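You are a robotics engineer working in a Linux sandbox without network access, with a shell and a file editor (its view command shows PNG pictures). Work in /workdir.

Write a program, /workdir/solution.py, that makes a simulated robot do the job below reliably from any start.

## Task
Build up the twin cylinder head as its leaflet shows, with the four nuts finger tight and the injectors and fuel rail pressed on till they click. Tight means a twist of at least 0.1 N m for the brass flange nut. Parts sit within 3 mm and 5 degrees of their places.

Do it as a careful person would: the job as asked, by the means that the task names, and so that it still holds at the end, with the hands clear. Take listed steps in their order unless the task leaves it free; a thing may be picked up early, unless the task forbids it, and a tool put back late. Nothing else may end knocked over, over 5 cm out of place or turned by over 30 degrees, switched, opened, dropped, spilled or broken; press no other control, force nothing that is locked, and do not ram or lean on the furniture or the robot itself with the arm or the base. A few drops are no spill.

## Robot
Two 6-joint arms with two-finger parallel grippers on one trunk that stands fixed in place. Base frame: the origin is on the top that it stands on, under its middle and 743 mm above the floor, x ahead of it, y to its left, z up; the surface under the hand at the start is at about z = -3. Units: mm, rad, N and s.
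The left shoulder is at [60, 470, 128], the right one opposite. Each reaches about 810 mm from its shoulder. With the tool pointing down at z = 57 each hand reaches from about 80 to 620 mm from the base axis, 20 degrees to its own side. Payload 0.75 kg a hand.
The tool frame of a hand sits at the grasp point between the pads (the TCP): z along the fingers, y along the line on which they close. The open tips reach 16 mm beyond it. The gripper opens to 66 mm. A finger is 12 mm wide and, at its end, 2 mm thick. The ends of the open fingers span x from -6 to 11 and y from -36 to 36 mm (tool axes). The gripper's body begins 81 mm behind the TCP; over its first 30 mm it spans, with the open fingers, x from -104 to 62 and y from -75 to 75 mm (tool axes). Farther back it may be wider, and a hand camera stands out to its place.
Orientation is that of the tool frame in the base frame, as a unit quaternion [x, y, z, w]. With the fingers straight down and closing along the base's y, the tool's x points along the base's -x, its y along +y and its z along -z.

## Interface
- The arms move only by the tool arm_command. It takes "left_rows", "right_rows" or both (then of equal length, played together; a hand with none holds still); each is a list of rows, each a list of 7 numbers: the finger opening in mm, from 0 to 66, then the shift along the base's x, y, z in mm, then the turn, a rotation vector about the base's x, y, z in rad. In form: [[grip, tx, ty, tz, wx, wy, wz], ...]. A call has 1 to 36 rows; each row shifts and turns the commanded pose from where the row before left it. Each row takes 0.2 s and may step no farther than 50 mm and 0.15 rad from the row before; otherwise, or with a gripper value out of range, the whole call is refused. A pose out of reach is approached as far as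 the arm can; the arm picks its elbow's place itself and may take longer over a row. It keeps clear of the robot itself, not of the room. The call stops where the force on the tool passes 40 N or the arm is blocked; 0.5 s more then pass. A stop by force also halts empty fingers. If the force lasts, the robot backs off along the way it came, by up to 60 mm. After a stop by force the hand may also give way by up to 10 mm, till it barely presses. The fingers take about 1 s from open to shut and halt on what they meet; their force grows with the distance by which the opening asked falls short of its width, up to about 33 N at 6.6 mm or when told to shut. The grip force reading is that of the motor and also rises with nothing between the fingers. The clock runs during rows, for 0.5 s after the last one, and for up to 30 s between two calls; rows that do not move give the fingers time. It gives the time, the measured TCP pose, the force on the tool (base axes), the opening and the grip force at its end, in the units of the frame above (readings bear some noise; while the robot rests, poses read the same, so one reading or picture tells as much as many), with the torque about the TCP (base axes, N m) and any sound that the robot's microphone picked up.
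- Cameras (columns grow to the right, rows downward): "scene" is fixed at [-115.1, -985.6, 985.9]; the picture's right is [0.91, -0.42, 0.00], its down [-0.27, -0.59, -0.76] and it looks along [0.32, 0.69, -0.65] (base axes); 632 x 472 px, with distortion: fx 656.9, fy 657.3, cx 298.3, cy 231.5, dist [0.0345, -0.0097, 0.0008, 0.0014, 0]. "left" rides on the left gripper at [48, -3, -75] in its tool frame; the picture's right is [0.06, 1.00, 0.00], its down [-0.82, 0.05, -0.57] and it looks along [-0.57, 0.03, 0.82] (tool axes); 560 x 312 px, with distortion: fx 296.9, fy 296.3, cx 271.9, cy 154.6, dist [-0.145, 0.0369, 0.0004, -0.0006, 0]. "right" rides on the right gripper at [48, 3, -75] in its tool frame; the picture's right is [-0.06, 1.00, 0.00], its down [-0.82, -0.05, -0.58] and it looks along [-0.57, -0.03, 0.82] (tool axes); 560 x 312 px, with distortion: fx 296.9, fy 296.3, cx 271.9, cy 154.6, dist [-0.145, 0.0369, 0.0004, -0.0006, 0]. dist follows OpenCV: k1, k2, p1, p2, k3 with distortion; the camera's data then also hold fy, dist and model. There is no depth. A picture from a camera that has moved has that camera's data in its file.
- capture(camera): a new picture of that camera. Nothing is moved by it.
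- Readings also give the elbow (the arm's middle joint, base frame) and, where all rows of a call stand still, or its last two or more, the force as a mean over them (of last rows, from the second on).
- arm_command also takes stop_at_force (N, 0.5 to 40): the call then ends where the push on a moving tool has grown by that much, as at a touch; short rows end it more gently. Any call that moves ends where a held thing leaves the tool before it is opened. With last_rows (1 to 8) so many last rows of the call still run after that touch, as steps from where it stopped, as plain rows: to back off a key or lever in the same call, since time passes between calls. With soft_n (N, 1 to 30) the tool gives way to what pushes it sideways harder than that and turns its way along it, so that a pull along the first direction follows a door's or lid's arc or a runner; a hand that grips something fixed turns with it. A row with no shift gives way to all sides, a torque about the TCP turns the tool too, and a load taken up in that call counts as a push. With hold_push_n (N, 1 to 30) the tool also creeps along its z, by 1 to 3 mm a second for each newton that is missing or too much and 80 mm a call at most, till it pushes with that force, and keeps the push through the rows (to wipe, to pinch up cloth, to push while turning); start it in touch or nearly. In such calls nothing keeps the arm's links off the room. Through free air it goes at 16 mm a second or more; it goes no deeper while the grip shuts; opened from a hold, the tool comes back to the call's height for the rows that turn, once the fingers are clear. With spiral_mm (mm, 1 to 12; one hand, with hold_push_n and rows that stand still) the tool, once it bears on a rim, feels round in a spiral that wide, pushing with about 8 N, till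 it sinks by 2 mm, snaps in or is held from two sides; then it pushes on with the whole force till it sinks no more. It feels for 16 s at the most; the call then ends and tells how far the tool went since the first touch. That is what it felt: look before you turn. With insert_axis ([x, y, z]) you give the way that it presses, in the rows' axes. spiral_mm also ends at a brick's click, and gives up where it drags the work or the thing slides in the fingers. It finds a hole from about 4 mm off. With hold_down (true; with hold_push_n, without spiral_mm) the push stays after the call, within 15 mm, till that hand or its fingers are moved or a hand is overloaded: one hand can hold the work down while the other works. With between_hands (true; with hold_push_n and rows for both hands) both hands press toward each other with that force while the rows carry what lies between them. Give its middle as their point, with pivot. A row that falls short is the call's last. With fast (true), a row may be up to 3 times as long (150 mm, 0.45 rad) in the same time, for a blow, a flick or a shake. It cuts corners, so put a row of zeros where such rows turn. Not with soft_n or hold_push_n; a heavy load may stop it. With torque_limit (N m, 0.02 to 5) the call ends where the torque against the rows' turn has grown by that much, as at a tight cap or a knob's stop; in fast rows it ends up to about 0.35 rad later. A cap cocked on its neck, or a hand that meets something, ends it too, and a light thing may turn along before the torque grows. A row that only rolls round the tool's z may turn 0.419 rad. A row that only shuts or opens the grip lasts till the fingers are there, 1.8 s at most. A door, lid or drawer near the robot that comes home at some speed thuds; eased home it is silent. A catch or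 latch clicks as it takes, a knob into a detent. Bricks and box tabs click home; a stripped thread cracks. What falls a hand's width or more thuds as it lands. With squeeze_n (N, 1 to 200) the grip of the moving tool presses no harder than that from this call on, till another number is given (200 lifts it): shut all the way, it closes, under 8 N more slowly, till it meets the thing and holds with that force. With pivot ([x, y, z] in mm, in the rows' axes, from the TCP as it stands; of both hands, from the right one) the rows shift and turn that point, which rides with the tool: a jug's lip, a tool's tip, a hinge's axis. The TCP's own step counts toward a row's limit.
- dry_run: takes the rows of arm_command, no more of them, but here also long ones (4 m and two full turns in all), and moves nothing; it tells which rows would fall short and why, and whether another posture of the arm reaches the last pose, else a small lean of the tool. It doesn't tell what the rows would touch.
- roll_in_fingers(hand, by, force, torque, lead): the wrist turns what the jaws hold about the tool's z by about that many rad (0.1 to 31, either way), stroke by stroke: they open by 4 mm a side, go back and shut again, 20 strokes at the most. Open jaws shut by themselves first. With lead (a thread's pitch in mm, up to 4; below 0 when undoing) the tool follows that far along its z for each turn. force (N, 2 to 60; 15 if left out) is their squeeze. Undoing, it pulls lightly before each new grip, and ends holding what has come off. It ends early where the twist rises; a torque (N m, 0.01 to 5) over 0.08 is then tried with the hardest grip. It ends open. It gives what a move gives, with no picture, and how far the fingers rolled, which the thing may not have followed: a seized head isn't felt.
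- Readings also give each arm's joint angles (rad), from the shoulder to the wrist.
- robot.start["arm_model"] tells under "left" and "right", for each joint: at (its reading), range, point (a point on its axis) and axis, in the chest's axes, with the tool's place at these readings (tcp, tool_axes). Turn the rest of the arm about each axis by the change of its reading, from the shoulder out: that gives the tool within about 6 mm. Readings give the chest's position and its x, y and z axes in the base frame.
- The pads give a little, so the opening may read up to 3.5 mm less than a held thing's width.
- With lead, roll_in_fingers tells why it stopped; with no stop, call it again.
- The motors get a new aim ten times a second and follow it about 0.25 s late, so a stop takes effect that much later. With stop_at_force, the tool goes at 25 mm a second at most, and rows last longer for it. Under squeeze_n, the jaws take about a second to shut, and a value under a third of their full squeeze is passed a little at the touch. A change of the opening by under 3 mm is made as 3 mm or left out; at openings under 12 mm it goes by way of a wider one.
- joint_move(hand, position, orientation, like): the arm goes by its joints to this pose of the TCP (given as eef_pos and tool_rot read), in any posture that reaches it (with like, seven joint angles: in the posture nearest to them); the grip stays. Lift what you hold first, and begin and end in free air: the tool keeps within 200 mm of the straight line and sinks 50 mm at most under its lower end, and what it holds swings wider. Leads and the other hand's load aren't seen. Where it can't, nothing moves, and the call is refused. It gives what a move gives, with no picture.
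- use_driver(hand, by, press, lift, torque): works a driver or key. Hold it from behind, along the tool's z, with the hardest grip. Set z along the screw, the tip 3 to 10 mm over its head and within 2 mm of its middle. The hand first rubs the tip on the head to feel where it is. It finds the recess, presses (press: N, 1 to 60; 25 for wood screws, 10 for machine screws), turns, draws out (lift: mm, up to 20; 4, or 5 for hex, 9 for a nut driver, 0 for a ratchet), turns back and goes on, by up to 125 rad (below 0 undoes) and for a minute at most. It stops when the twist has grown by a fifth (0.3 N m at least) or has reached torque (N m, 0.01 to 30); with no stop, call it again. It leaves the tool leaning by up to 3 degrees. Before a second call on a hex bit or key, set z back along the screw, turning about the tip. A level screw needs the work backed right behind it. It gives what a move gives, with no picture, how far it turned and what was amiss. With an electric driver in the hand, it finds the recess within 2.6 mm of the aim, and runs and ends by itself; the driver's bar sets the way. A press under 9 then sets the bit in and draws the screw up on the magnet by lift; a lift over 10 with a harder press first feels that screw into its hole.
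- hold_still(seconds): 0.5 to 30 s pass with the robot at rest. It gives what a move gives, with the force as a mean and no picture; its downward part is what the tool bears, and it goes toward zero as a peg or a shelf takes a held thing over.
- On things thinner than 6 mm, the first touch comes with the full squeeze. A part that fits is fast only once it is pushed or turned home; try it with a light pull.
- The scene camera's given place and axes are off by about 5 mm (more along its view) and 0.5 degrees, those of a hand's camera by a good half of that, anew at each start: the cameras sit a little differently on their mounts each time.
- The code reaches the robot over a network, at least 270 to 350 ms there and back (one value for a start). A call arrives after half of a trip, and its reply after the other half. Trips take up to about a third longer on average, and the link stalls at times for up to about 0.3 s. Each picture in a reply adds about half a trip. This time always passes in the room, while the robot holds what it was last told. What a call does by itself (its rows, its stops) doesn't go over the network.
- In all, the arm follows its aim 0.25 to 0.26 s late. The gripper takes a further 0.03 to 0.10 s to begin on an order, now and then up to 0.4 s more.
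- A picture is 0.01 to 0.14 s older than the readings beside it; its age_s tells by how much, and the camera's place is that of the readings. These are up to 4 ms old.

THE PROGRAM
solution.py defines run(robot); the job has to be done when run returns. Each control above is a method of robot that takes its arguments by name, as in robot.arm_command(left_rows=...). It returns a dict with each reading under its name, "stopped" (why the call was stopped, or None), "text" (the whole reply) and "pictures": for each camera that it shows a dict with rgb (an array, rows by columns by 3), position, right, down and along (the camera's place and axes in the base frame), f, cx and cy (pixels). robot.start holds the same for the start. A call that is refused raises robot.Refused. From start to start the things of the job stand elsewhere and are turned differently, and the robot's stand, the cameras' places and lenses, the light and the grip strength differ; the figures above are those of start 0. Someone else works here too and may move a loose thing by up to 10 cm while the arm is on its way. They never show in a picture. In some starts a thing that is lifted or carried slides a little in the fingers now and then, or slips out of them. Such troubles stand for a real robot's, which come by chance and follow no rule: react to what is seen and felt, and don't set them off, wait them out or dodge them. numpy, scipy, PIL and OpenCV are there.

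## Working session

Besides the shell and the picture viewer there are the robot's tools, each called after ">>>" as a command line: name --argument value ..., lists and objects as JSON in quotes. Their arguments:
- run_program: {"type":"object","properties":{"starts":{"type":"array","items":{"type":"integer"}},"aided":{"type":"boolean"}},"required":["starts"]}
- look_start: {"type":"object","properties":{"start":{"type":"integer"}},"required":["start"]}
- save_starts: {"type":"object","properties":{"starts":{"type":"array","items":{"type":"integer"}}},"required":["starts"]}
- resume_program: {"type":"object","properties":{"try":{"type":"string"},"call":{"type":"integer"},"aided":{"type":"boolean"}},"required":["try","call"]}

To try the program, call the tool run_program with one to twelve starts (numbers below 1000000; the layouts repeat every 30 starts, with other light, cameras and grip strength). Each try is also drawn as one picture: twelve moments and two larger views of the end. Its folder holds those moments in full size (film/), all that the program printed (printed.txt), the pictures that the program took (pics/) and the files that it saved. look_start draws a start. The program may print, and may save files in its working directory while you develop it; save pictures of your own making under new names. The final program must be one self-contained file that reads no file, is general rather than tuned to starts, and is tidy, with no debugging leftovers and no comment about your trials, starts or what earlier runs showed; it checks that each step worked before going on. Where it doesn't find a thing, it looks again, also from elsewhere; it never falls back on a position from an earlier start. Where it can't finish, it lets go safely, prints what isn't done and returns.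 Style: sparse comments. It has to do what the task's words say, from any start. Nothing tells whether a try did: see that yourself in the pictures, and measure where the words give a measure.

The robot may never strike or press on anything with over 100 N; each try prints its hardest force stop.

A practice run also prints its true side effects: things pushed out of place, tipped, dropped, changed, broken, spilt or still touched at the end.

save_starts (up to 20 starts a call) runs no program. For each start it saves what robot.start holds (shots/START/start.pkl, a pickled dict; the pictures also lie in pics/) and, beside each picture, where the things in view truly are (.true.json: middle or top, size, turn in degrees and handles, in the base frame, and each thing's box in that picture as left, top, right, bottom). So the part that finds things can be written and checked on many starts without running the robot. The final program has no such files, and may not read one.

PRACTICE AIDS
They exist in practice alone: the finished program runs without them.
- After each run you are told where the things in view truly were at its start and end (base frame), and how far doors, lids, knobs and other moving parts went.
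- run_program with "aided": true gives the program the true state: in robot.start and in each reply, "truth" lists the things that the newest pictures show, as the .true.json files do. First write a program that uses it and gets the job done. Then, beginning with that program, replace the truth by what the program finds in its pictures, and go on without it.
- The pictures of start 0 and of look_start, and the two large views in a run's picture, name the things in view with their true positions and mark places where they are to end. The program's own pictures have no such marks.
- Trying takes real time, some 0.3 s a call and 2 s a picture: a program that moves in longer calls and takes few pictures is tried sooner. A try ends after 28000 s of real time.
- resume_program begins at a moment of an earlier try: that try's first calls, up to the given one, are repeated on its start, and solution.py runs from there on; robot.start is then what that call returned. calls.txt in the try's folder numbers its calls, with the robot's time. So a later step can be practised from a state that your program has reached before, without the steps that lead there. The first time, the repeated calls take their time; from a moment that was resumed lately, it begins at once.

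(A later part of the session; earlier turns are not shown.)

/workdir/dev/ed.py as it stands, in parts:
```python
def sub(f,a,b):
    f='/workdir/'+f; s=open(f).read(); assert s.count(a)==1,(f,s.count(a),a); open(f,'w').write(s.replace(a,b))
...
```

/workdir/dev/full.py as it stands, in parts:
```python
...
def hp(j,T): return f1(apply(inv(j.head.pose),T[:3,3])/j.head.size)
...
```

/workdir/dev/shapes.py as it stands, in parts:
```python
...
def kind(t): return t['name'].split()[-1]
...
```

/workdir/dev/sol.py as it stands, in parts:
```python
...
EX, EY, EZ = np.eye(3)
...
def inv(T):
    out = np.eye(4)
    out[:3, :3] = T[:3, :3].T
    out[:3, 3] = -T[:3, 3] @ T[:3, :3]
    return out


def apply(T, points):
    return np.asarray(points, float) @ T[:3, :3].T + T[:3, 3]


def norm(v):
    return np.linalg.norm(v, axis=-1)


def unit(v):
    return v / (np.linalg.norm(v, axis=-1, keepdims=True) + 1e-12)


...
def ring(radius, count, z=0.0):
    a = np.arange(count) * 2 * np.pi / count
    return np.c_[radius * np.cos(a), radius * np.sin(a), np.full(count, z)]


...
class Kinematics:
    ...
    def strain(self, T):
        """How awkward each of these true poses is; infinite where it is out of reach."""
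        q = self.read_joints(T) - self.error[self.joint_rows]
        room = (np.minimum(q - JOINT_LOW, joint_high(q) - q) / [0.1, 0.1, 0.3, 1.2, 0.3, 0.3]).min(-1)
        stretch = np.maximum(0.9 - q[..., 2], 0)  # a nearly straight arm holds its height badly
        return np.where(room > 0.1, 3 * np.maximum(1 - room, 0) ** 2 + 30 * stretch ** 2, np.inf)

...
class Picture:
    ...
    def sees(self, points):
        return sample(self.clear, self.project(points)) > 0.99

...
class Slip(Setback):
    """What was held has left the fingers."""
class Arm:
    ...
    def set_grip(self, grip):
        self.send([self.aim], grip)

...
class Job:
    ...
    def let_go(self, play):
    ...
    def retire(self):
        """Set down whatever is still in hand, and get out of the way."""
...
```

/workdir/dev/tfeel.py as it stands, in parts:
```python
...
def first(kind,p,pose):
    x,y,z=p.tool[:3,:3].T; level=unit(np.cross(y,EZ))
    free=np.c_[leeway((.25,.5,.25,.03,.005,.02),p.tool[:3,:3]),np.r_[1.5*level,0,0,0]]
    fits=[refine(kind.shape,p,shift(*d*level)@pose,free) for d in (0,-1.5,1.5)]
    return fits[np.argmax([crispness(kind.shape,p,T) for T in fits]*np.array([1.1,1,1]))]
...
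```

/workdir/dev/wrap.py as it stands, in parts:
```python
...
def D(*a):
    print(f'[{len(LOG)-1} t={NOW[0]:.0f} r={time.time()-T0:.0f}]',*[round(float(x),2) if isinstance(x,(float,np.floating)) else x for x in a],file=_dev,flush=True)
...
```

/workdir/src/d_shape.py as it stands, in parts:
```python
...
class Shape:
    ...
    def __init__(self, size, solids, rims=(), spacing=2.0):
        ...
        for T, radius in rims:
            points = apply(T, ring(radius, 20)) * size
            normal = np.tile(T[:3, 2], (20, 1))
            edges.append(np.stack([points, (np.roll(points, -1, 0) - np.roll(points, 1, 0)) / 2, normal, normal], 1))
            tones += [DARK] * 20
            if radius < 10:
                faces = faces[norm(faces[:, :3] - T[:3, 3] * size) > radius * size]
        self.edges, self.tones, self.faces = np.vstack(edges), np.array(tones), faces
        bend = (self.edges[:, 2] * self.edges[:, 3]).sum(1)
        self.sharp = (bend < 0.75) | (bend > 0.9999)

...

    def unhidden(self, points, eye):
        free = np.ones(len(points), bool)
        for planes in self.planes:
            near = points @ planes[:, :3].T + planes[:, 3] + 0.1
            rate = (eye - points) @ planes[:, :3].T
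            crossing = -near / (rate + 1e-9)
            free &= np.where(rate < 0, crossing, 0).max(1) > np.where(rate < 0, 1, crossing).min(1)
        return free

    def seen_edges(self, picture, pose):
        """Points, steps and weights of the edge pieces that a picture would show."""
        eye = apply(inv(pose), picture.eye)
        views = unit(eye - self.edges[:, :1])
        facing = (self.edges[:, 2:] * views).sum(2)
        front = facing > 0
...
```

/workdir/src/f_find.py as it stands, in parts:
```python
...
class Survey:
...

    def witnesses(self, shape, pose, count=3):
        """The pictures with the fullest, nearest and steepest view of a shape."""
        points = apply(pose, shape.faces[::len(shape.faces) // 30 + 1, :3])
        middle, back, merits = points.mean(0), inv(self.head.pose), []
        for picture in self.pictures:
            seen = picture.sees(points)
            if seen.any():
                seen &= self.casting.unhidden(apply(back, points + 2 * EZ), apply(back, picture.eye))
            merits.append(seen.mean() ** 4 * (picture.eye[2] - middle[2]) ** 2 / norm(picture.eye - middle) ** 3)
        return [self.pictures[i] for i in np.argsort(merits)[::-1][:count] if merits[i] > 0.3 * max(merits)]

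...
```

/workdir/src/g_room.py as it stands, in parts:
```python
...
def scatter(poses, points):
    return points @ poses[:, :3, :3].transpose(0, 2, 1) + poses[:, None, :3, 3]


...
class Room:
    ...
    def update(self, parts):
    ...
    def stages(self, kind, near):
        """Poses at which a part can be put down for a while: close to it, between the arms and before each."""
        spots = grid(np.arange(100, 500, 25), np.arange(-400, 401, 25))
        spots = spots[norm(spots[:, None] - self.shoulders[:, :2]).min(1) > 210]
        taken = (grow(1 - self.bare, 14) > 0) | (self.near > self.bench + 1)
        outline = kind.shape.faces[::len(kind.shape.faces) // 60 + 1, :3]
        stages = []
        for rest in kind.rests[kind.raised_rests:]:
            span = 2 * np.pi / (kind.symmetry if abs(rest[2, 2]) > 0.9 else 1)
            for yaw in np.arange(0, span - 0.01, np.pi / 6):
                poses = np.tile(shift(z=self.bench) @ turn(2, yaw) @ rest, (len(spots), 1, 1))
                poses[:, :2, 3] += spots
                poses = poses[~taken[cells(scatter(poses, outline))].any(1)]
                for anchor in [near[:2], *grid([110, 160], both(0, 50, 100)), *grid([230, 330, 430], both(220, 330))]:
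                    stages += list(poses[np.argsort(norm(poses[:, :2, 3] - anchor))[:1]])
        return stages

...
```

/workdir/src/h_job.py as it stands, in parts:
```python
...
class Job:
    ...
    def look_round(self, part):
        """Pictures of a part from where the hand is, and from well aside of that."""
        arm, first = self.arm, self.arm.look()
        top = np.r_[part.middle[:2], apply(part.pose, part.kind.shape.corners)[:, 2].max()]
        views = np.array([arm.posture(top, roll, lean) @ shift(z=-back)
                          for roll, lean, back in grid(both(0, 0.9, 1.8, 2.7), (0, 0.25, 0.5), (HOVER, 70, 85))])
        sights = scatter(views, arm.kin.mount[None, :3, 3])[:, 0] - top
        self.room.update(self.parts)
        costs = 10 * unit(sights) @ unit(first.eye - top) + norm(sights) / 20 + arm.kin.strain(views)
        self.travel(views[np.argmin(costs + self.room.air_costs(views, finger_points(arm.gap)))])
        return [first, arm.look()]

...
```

View /workdir/v/a.jpg

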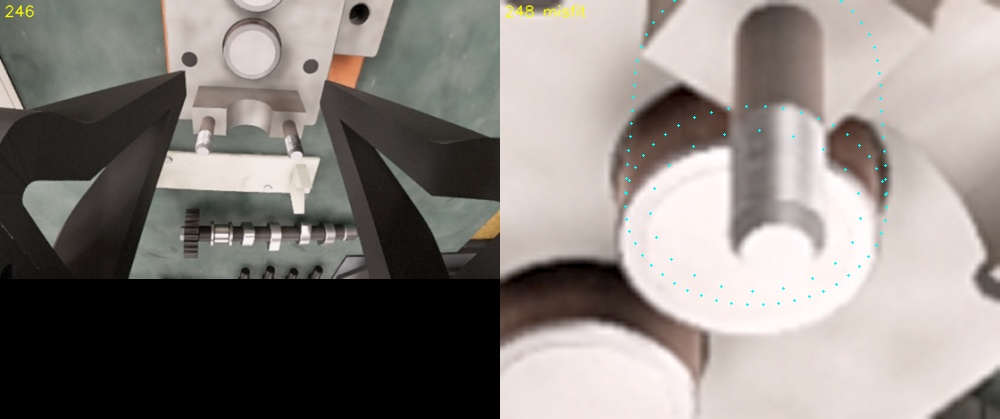

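```bash
cd /workdir && cat > /tmp/p.py <<'EOF'
import sys; sys.path.insert(0,'dev')
from ed import *
f='src/f_find.py'
sub(f,'''    def witnesses(self, shape, pose, count=3):
        """The pictures with the fullest, nearest and steepest view of a shape."""
        points = apply(pose, shape.faces[::len(shape.faces) // 30 + 1, :3])
        middle, back, merits = points.mean(0), inv(self.head.pose), []
        for picture in self.pictures:
            seen = picture.sees(points)
            if seen.any():
                seen &= self.casting.unhidden(apply(back, points + 2 * EZ), apply(back, picture.eye))
''','''    def unhidden(self, points, eye):
        """Which of these points the head doesn't hide."""
        back = inv(self.head.pose)
        return self.casting.unhidden(apply(back, points + 2 * EZ), apply(back, eye))

    def witnesses(self, shape, pose, count=3):
        """The pictures with the fullest, nearest and steepest view of a shape."""
        points = apply(pose, shape.specks)
        middle, merits = points.mean(0), []
        for picture in self.pictures:
            seen = picture.sees(points)
            if seen.any():
                seen &= self.unhidden(points, picture.eye)
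''')
sub('src/d_shape.py','''        bend = (self.edges''','''        self.specks = faces[::len(faces) // 60 + 1, :3]
        bend = (self.edges''')
sub('src/g_room.py','''        outline = kind.shape.faces[::len(kind.shape.faces) // 60 + 1, :3]
''','')
sub('src/g_room.py','scatter(poses, outline)','scatter(poses, kind.shape.specks)')
sub('src/h_job.py','''        sights = scatter(views, arm.kin.mount[None, :3, 3])[:, 0] - top
        self.room.update(self.parts)
        costs = 10 * unit(sights) @ unit(first.eye - top) + norm(sights) / 20 + arm.kin.strain(views)
''','''        eyes = scatter(views, arm.kin.mount[None, :3, 3])[:, 0]
        self.room.update(self.parts)
        costs = 10 * unit(eyes - top) @ unit(first.eye - top) + norm(eyes - top) / 20 + arm.kin.strain(views)
        costs -= [2 * self.survey.unhidden(top + ring(10, 12), eye).sum() for eye in eyes]
''')
EOF
python3 /tmp/p.py; python3 dev/build.py dev/full.py; cat dev/slips.py; python3 dev/slips.py 2>&1 | tail -50 | cut -c1-200
```

```text
import glob,re,collections
def main():
  C=collections.Counter(); N=collections.Counter(); runs=0
  for f in sorted(glob.glob('/workdir/runs/0[2-9]*/dev.txt')):
    L=open(f).read().split('\n')
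    if 'RESUMED' in L[0]: continue
    kind='?'; o=[]; runs+=1
    for i,l in enumerate(L):
        m=re.search(r'== install ([a-z ]+) \[',l)
        if m: kind=m.group(1)
        if ' grasp 0' in l: N[kind]+=1
        m=re.search(r'^\[(\d+).*SETBACK in (\w+) : it slipped',l)
        if m: C[kind,m.group(2)]+=1; o.append(f'{kind[:3]}:{m.group(2)[:4]}@{m.group(1)}')
    if o: print(f[14:-8],*o)
  print(runs,N); print(sorted(C.items()))
main()
020_start1 ?:pick@138
020_start2 ?:twis@532
021_start17 ?:pick@306 ?:trav@1033
029_start52 cam:pick@98
029_start65 cam:trav@98
030_start121 nut:twis@590
030_start125 tap:pick@163
032_start120 cam:pres@252
032_start125 tap:pick@91 cam:pick@211
033_start146 nut:star@595
036_start132 inj:pick@741
036_start134 nut:pres@493
036_start135 tap:trav@142
036_start138 tap:trav@240 tap:pick@264 cam:trav@304 cam:trav@372
039_start140 cam:pick@224 cam:pick@240
039_start145 nut:twis@409
039_start148 nut:twis@429
040_start150 tap:pick@138
040_start152 inj:trav@868
040_start168 inj:trav@707
040_start169 cam:pick@194
040_start174 cam:trav@207
68 Counter({'tappet': 207, 'nut': 183, 'injector': 160, 'camshaft': 113, 'cap': 85, 'fuel rail': 43})
[(('?', 'pick'), 2), (('?', 'travel'), 1), (('?', 'twist'), 1), (('camshaft', 'pick'), 5), (('camshaft', 'press'), 1), (('camshaft', 'travel'), 4), (('injector', 'pick'), 1), (('injector', 'travel'), 
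```

```bash
cd /workdir && cat dev/wrap.py | head -70; cat dev/build.py
```

```text
import pickle, time, traceback, sys, os, io, glob
np.set_printoptions(precision=2,suppress=True,linewidth=200)
_dev=open('dev.txt','w')
LOG=[]; TRUTH={}; T0=time.time(); NOW=[0]; JOB=[None]; RB=[None]; CK={}; WORLD=[None]
def D(*a):
    print(f'[{len(LOG)-1} t={NOW[0]:.0f} r={time.time()-T0:.0f}]',*[round(float(x),2) if isinstance(x,(float,np.floating)) else x for x in a],file=_dev,flush=True)
def TAG(tag,**k): LOG[-1][3].update(tag=tag,**k)
def freeze(obj,shared):
    ids={id(v):k for k,v in shared.items()}
    class P(pickle.Pickler):
        def persistent_id(s,o):
            if isinstance(o,type) and globals().get(o.__name__) is o: return 'c'+o.__name__
            return ids.get(id(o))
    b=io.BytesIO(); P(b).dump(obj); return b.getvalue()
def thaw(data,shared):
    class U(pickle.Unpickler):
        def persistent_load(s,k): return shared[k] if k in shared else globals()[k[1:]]
    return U(io.BytesIO(data)).load()
def snapshot(j):
    return dict(world=WORLD[0],arms=[{k:np.copy(v) if isinstance(v,np.ndarray) else v for k,v in a.__dict__.items() if k not in('robot','kin','last')} for a in j.arms],arm=j.arms.index(j.arm),
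        rest=freeze({k:v for k,v in j.__dict__.items() if k not in('robot','arms','arm','head','kinds','survey','room')},shared_of(j)))
def shared_of(j): return {**{f'k{i}':k for i,k in enumerate(j.kinds)},**{f'a{i}':a for i,a in enumerate(j.arms)}}
def key(r): return np.r_[r['left_joint angles'],r['right_joint angles']]
def restore(robot):
    """The job as it was after the call that robot.start comes from, or None at a true start."""
    if robot.start.get('t',0)<1: return None
    best=[]
    for f in sorted(glob.glob('/workdir/runs/*/ckpt.pkl')):
        for n,c in pickle.load(open(f,'rb')).items(): best.append((abs(c['t']-robot.start['t'])*.01+np.abs(c['key']-key(robot.start)).sum(),len(best),f,n,c))
        best=[min(best)] if best else []
    d,_,f,n,c=best[0]; LOG[:0]=[None]*n; D('RESUMED',f,n,d)
    j=Job.__new__(Job); j.robot=robot; w=thaw(open(c['world'],'rb').read(),{}); WORLD[0]=c['world']
    j.head=w['head']; j.arms=[Arm.__new__(Arm) for _ in range(2)]
    for a,s,k in zip(j.arms,c['arms'],w['kins']): a.__dict__.update(s); a.robot=robot; a.kin=k; clicks=a.clicks; a.note(robot.start); a.clicks=clicks
    j.arm=j.arms[c['arm']]; j.survey=Survey(j.head,w['pictures']); j.kinds=[k(j.head.size) for k in (Tappet,Camshaft,Cap,Nut,Injector,Rail)]
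    j.parts=thaw(w['parts'],shared_of(j)); j.phantoms=[]; j.failures=[]; JOB[0]=j; RB[0]=robot; j.room=None
    j.map_room()
    j.__dict__.update(thaw(c['rest'],shared_of(j)))
    return j
class Proxy:
    def __init__(s,robot):
        s._r=robot; s.start=robot.start; s.Refused=robot.Refused; s.truth=robot.start.get('truth'); s.reply=robot.start
        LOG.append(('start',{},s.pack(robot.start),{}))
    def pack(s,r):
        r=dict(r); r['pictures']={c:{**p,'rgb':cv2.imencode('.png',p['rgb'][...,::-1])[1]} for c,p in r.get('pictures',{}).items()}; return r
    def __getattr__(s,n):
        def f(**k):
            if WORLD[0] and 'left_joint angles' in s.reply: CK[len(LOG)-1]=dict(snapshot(JOB[0]),t=s.reply['t'],key=key(s.reply))
            r=s.reply=getattr(s._r,n)(**k)
            LOG.append((n,k,s.pack(r),{})); NOW[0]=r.get('t',NOW[0]); s.truth=r.get('truth')
            ex={a:b for a,b in r.items() if not a.startswith(('left_','right_','chest','left joints','right joints','stopped in')) and a not in('t','text','truth','pictures','taken','stops so far') and b is not None}
            if ex and 'torque grew' not in str(ex): D('  !',str(ex).replace('; the commanded pose is now the measured one','')[:190])
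            return r
        return f
def keep_world(j):
    os.makedirs('/workdir/cache/w',exist_ok=True); WORLD[0]=f'/workdir/cache/w/{int(time.time())}_{os.getpid()}.pkl'
    open(WORLD[0],'wb').write(freeze(dict(head=j.head,kins=[a.kin for a in j.arms],pictures=j.survey.pictures,parts=freeze(j.parts,shared_of(j))),{})); D('world',WORLD[0])
def guarded(fn,robot):
    try: fn(Proxy(robot))
    except Exception: D(traceback.format_exc()); print(traceback.format_exc()[-400:])
    D('end cpu',time.process_time())
    pickle.dump(LOG,open('log.pkl','wb')); pickle.dump(CK,open('ckpt.pkl','wb'))
import sys,glob
src=''.join(open(f).read() for f in sorted(glob.glob('/workdir/src/*.py')))
open('/workdir/dev/sol.py','w').write(src.rstrip()+'\n')
if len(sys.argv)>1:
    src+='\n'+open('/workdir/dev/wrap.py').read()+'\n'+'\n'.join(open(a).read() for a in sys.argv[1:])
open('/workdir/solution.py','w').write(src.rstrip()+'\n')
compile(src,'solution.py','exec')
```

```bash
cd /workdir && cat > dev/e10.py <<'EOF'
# practice only: lets parts fall on the way, to exercise the recovery
RNG=np.random.default_rng(int(time.time()*1000)%2**31); DROP=[0]
CHANCE={'tappet':.3,'camshaft':.5,'cap':.45,'nut':.3,'injector':.35,'fuel rail':.5}
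_bring=Job.bring
def bring(j,p,*a):
    DROP[0]=RNG.random()<CHANCE[p.kind.name]
    try: return _bring(j,p,*a)
    finally: DROP[0]=0
Job.bring=bring
_follow=Arm.follow
def follow(a,path,*x,**k):
    if DROP[0] and len(path)>4:
        DROP[0]=0; n=int(len(path)*RNG.random()**.7)
        if n: _follow(a,path[:n])
        _follow(a,path[n:n+2],a.gap+12); a.set_grip(0)
        D('! DROP',n,'of',len(path),hp(JOB[0],a.pose)); raise Slip('it slipped out of the fingers')
    return _follow(a,path,*x,**k)
Arm.follow=follow
_inst3=Job.install
def install(j,k,s):
    try: return _inst3(j,k,s)
    except Setback as e:
        D('! GAVEUP',e)
        if j.held is not None: j.retire()
Job.install=install
def run_down(j,p): j.let_go(3)
Job.run_down=run_down
EOF
python3 dev/build.py dev/full.py dev/e10.py
```

```text
(no output)
```

>>> run_program --starts '[153,154,155,157,158,159]' --aided true

```text
start 153: the program ran to its end; ended at 3495 s after 1472 calls; force stops 0; side effects: ch camshaft was dropped, not set down; picture: runs/041_start153/film.png
truly, at the start (base frame, mm): shimmed tappet middle [155.0, 217.0, 8.0], turned -27.0 degrees; shimmed tappet middle [237.0, 336.0, 8.0], turned -36.0 degrees; shimmed tappet middle [506.0, -50.0, 8.0], turned 16.0 degrees; shimmed tappet middle [382.0, 336.0, 8.0], turned -28.0 degrees; camshaft middle [410.0, 153.0, 18.0], turned 173.0 degrees; cam bearing cap middle [367.0, -362.0, 4.0], turned -159.0 degrees; cam bearing cap middle [157.0, -44.0, 4.0], turned 40.0 degrees; brass flange nut middle [212.0, 157.0, 1.0], turned 159.0 degrees; brass flange nut middle [490.0, -147.0, 1.0], turned -112.0 degrees; brass flange nut middle [509.0, -345.0, 1.0], turned -42.0 degrees; brass flange nut middle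 [358.0, -250.0, 1.0], turned 177.0 degrees; port injector middle [521.0, 51.0, 4.0], turned -148.0 degrees; port injector middle [442.0, -379.0, 4.0], turned 9.0 degrees; fuel rail middle [190.0, -248.0, 5.0], turned 58.0 degrees; cylinder head leaflet middle [667.0, -44.0, 119.0], turned -94.0 degrees; long lead boot middle [308.0, 467.0, 4.0], turned -2.0 degrees
truly, at the end (base frame, mm): shimmed tappet middle [354.0, -36.0, 76.0], turned -157.0 degrees; shimmed tappet middle [360.0, 48.0, 86.0], turned 37.0 degrees; shimmed tappet middle [353.0, -76.0, 76.0], turned -116.0 degrees; shimmed tappet middle [356.0, 8.0, 76.0], turned -178.0 degrees; camshaft middle [134.0, 183.0, 18.0], turned -61.0 degrees; cam bearing cap middle [350.0, -113.0, 118.0], turned 88.0 degrees; cam bearing cap middle [359.0, 85.0, 118.0], turned -91.0 degrees; brass flange nut middle [335.0, 86.0, 140.0], turned -84.0 degrees; brass flange nut middle [327.0, -112.0, 140.0], turned -156.0 degrees; brass flange nut middle [383.0, 84.0, 140.0], turned -139.0 degrees; brass flange nut middle [277.0, -10.0, 48.0], turned -127.0 degrees; port injector middle [273.0, 32.0, 60.0], turned -93.0 degrees; fuel rail middle [276.0, -11.0, 97.0], turned 87.0 degrees; long lead boot middle [308.0, 467.0, 4.0], turned -2.0 degrees; long lead boot middle [350.0, 474.0, 4.0], turned -2.0 degrees; long lead boot middle [266.0, 477.0, 4.0], turned -2.0 degrees
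The cylinder head is built up.

start 154: the program ran to its end; ended at 3761 s after 1631 calls; force stops 19, the hardest at 311 N; side effects: ch tappet0 was dropped, not set down; ch tappet3 was dropped, not set down; ch camshaft was dropped, not set down; picture: runs/041_start154/film.png
truly, at the start (base frame, mm): shimmed tappet middle [559.0, 231.0, 12.0], turned 135.0 degrees; shimmed tappet middle [129.0, 301.0, 12.0], turned 25.0 degrees; shimmed tappet middle [402.0, 343.0, 12.0], turned -84.0 degrees; shimmed tappet middle [267.0, 335.0, 12.0], turned 159.0 degrees; camshaft middle [279.0, 155.0, 22.0], turned 179.0 degrees; cam bearing cap middle [425.0, -12.0, 8.0], turned -139.0 degrees; cam bearing cap middle [227.0, -280.0, 8.0], turned -48.0 degrees; brass flange nut middle [181.0, -104.0, 5.0], turned -20.0 degrees; brass flange nut middle [570.0, -308.0, 5.0], turned 90.0 degrees; brass flange nut middle [135.0, -209.0, 5.0], turned 113.0 degrees; brass flange nut middle [436.0, 56.0, 5.0], turned -60.0 degrees; port injector middle [501.0, 143.0, 8.0], turned 157.0 degrees; port injector middle [345.0, -210.0, 8.0], turned 21.0 degrees; fuel rail middle [157.0, -160.0, 9.0], turned -4.0 degrees; cylinder head leaflet middle [634.0, -49.0, 138.0], turned -96.0 degrees
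truly, at the end (base frame, mm): shimmed tappet middle [506.0, 204.0, 15.0], turned -69.0 degrees; shimmed tappet middle [314.0, -36.0, 78.0], turned 179.0 degrees; shimmed tappet middle [310.0, -74.0, 78.0], turned 142.0 degrees; shimmed tappet middle [322.0, 46.0, 78.0], turned -47.0 degrees; camshaft middle [121.0, 130.0, 22.0], turned 25.0 degrees; cam bearing cap middle [123.0, 4.0, 8.0], turned 29.0 degrees; cam bearing cap middle [240.0, 159.0, 8.0], turned 115.0 degrees; brass flange nut middle [282.0, -108.0, 141.0], turned -150.0 degrees; brass flange nut middle [458.0, -255.0, 6.0], turned -145.0 degrees; brass flange nut middle [349.0, 79.0, 141.0], turned 157.0 degrees; brass flange nut middle [303.0, 84.0, 141.0], turned 153.0 degrees; port injector middle [240.0, 35.0, 62.0], turned -97.0 degrees; port injector middle [109.0, -92.0, 12.0], turned -89.0 degrees; fuel rail middle [240.0, -6.0, 99.0], turned 84.0 degrees; long lead boot middle [343.0, 472.0, 9.0], turned -6.0 degrees; long lead boot middle [300.0, 469.0, 9.0], turned -6.0 degrees
The cylinder head is built up.

start 155: the program ran to its end; ended at 3045 s after 1297 calls; force stops 0; side effects: ch cap1 was dropped, not set down; ch camshaft was dropped, not set down; picture: runs/041_start155/film.png
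truly, at the start (base frame, mm): shimmed tappet middle [340.0, 358.0, 11.0], turned -15.0 degrees; shimmed tappet middle [597.0, 391.0, 11.0], turned 122.0 degrees; shimmed tappet middle [141.0, 110.0, 11.0], turned 55.0 degrees; shimmed tappet middle [657.0, 244.0, 11.0], turned 87.0 degrees; camshaft middle [491.0, 173.0, 21.0], turned 83.0 degrees; cam bearing cap middle [495.0, -21.0, 7.0], turned -62.0 degrees; cam bearing cap middle [383.0, -175.0, 7.0], turned 88.0 degrees; brass flange nut middle [112.0, -18.0, 4.0], turned -117.0 degrees; brass flange nut middle [241.0, -301.0, 4.0], turned -112.0 degrees; brass flange nut middle [430.0, -298.0, 4.0], turned 105.0 degrees; brass flange nut middle [520.0, -237.0, 4.0], turned -49.0 degrees; port injector middle [475.0, -127.0, 7.0], turned 69.0 degrees; port injector middle [318.0, -143.0, 7.0], turned -4.0 degrees; fuel rail middle [106.0, -201.0, 8.0], turned 75.0 degrees; cylinder head leaflet middle [656.0, -22.0, 127.0], turned -90.0 degrees
truly, at the end (base frame, mm): 
The cylinder head is built up.

start 157: the program ran to its end; ended at 1636 s after 744 calls; force stops 0; side effects: none; picture: runs/041_start157/film.png
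truly, at the start (base frame, mm): shimmed tappet middle [160.0, 180.0, 6.0], turned -149.0 degrees; shimmed tappet middle [594.0, 338.0, 6.0], turned -62.0 degrees; shimmed tappet middle [519.0, 43.0, 6.0], turned 35.0 degrees; shimmed tappet middle [143.0, 296.0, 6.0], turned -88.0 degrees; camshaft middle [480.0, 295.0, 17.0], turned 83.0 degrees; cam bearing cap middle [487.0, -76.0, 2.0], turned 36.0 degrees; cam bearing cap middle [521.0, -163.0, 2.0], turned 8.0 degrees; brass flange nut middle [205.0, 50.0, -1.0], turned 75.0 degrees; brass flange nut middle [147.0, -18.0, -1.0], turned 34.0 degrees; brass flange nut middle [518.0, 129.0, -1.0], turned 165.0 degrees; brass flange nut middle [268.0, -259.0, -1.0], turned 100.0 degrees; port injector middle [132.0, -148.0, 2.0], turned -85.0 degrees; port injector middle [558.0, -257.0, 2.0], turned -50.0 degrees; fuel rail middle [210.0, -63.0, 4.0], turned -96.0 degrees; cylinder head leaflet middle [661.0, 73.0, 127.0], turned -88.0 degrees; long lead boot middle [256.0, 535.0, 2.0], turned 2.0 degrees
truly, at the end (base frame, mm): shimmed tappet middle [347.0, -4.0, 76.0], turned 15.0 degrees; shimmed tappet middle [343.0, 82.0, 76.0], turned -119.0 degrees; shimmed tappet middle [342.0, 122.0, 76.0], turned 134.0 degrees; shimmed tappet middle [345.0, 37.0, 76.0], turned -139.0 degrees; camshaft middle [343.0, 79.0, 108.0], turned -88.0 degrees; cam bearing cap middle [340.0, 160.0, 118.0], turned -88.0 degrees; cam bearing cap middle [348.0, -42.0, 118.0], turned -88.0 degrees; brass flange nut middle [364.0, 161.0, 142.0], turned 164.0 degrees; brass flange nut middle [315.0, 159.0, 142.0], turned -20.0 degrees; brass flange nut middle [197.0, 179.0, 0.0], turned -53.0 degrees; port injector middle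 [257.0, 99.0, 59.0], turned -88.0 degrees; port injector middle [261.0, 13.0, 59.0], turned -89.0 degrees; fuel rail middle [264.0, 56.0, 98.0], turned 92.0 degrees; long lead boot middle [298.0, 545.0, 2.0], turned 2.0 degrees; long lead boot middle [256.0, 535.0, 2.0], turned 2.0 degrees; long lead boot middle [214.0, 541.0, 2.0], turned 2.0 degrees
The cylinder head is built up.

start 158: the program ran to its end; ended at 2781 s after 1137 calls; force stops 15, the hardest at 64 N; side effects: none; picture: runs/041_start158/film.png
truly, at the start (base frame, mm): shimmed tappet middle [470.0, -91.0, 5.0], turned -121.0 degrees; shimmed tappet middle [373.0, 268.0, 5.0], turned -86.0 degrees; shimmed tappet middle [144.0, 204.0, 5.0], turned -49.0 degrees; shimmed tappet middle [301.0, 259.0, 5.0], turned -80.0 degrees; camshaft middle [368.0, 90.0, 30.0], turned -176.0 degrees; cam bearing cap middle [360.0, -385.0, 1.0], turned -152.0 degrees; cam bearing cap middle [294.0, -459.0, 1.0], turned 9.0 degrees; brass flange nut middle [176.0, -60.0, -1.0], turned -148.0 degrees; brass flange nut middle [510.0, -171.0, -1.0], turned 147.0 degrees; brass flange nut middle [470.0, -281.0, -1.0], turned -172.0 degrees; brass flange nut middle [417.0, -320.0, -1.0], turned -81.0 degrees; port injector middle [264.0, -311.0, 1.0], turned -121.0 degrees; port injector middle [595.0, -329.0, 1.0], turned 85.0 degrees; fuel rail middle [473.0, -484.0, 3.0], turned 162.0 degrees; long lead boot middle [286.0, 347.0, 2.0], turned 4.0 degrees; long lead boot middle [245.0, 337.0, 2.0], turned 4.0 degrees
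truly, at the end (base frame, mm): shimmed tappet middle [347.0, -193.0, 67.0], turned 129.0 degrees; shimmed tappet middle [340.0, -81.0, 67.0], turned -164.0 degrees; shimmed tappet middle [345.0, -157.0, 67.0], turned -106.0 degrees; shimmed tappet middle [342.0, -117.0, 67.0], turned 153.0 degrees; camshaft middle [342.0, -117.0, 95.0], turned -86.0 degrees; cam bearing cap middle [528.0, -253.0, 1.0], turned 7.0 degrees; cam bearing cap middle [545.0, -215.0, 1.0], turned 1.0 degrees; brass flange nut middle [315.0, -49.0, 126.0], turned -91.0 degrees; brass flange nut middle [372.0, -225.0, 126.0], turned -112.0 degrees; brass flange nut middle [328.0, -228.0, 126.0], turned 132.0 degrees; brass flange nut middle [359.0, -46.0, 126.0], turned -155.0 degrees; port injector middle [271.0, -180.0, 52.0], turned -85.0 degrees; port injector middle [595.0, -329.0, 1.0], turned 85.0 degrees; fuel rail middle [272.0, -142.0, 86.0], turned 94.0 degrees; long lead boot middle [286.0, 347.0, 2.0], turned 4.0 degrees; long lead boot middle [245.0, 337.0, 2.0], turned 4.0 degrees
The cylinder head is built up.

start 159: the program ran to its end; ended at 2872 s after 1206 calls; force stops 21, the hardest at 53 N; side effects: none; picture: runs/041_start159/film.png
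truly, at the start (base frame, mm): shimmed tappet middle [189.0, -60.0, 12.0], turned -46.0 degrees; shimmed tappet middle [509.0, 60.0, 12.0], turned -19.0 degrees; shimmed tappet middle [182.0, 23.0, 12.0], turned -47.0 degrees; shimmed tappet middle [420.0, 209.0, 12.0], turned -6.0 degrees; camshaft middle [382.0, 114.0, 37.0], turned -173.0 degrees; cam bearing cap middle [487.0, -542.0, 8.0], turned 139.0 degrees; cam bearing cap middle [492.0, -289.0, 8.0], turned -21.0 degrees; brass flange nut middle [525.0, -443.0, 5.0], turned 59.0 degrees; brass flange nut middle [565.0, -281.0, 5.0], turned -84.0 degrees; brass flange nut middle [468.0, -400.0, 5.0], turned 126.0 degrees; brass flange nut middle [331.0, -283.0, 5.0], turned -177.0 degrees; port injector middle [519.0, -161.0, 8.0], turned 30.0 degrees; port injector middle [359.0, -432.0, 8.0], turned -97.0 degrees; fuel rail middle [241.0, -286.0, 9.0], turned -33.0 degrees; long lead boot middle [289.0, 367.0, 9.0], turned 7.0 degrees; long lead boot middle [248.0, 354.0, 9.0], turned 7.0 degrees
truly, at the end (base frame, mm): shimmed tappet middle [371.0, -135.0, 74.0], turned 75.0 degrees; shimmed tappet middle [362.0, -58.0, 74.0], turned -61.0 degrees; shimmed tappet middle [375.0, -171.0, 74.0], turned -46.0 degrees; shimmed tappet middle [366.0, -94.0, 74.0], turned 148.0 degrees; camshaft middle [172.0, -156.0, 21.0], turned -63.0 degrees; cam bearing cap middle [489.0, -455.0, 8.0], turned -160.0 degrees; cam bearing cap middle [358.0, -24.0, 113.0], turned 97.0 degrees; brass flange nut middle [336.0, -27.0, 135.0], turned -32.0 degrees; brass flange nut middle [401.0, -202.0, 135.0], turned -52.0 degrees; brass flange nut middle [380.0, -22.0, 135.0], turned -96.0 degrees; brass flange nut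 middle [356.0, -207.0, 135.0], turned 131.0 degrees; port injector middle [296.0, -162.0, 59.0], turned -83.0 degrees; port injector middle [282.0, -101.0, 52.0], turned 50.0 degrees; fuel rail middle [237.0, -155.0, 13.0], turned -80.0 degrees; long lead boot middle [289.0, 367.0, 9.0], turned 7.0 degrees; long lead boot middle [248.0, 354.0, 9.0], turned 7.0 degrees
The cylinder head is built up.
```

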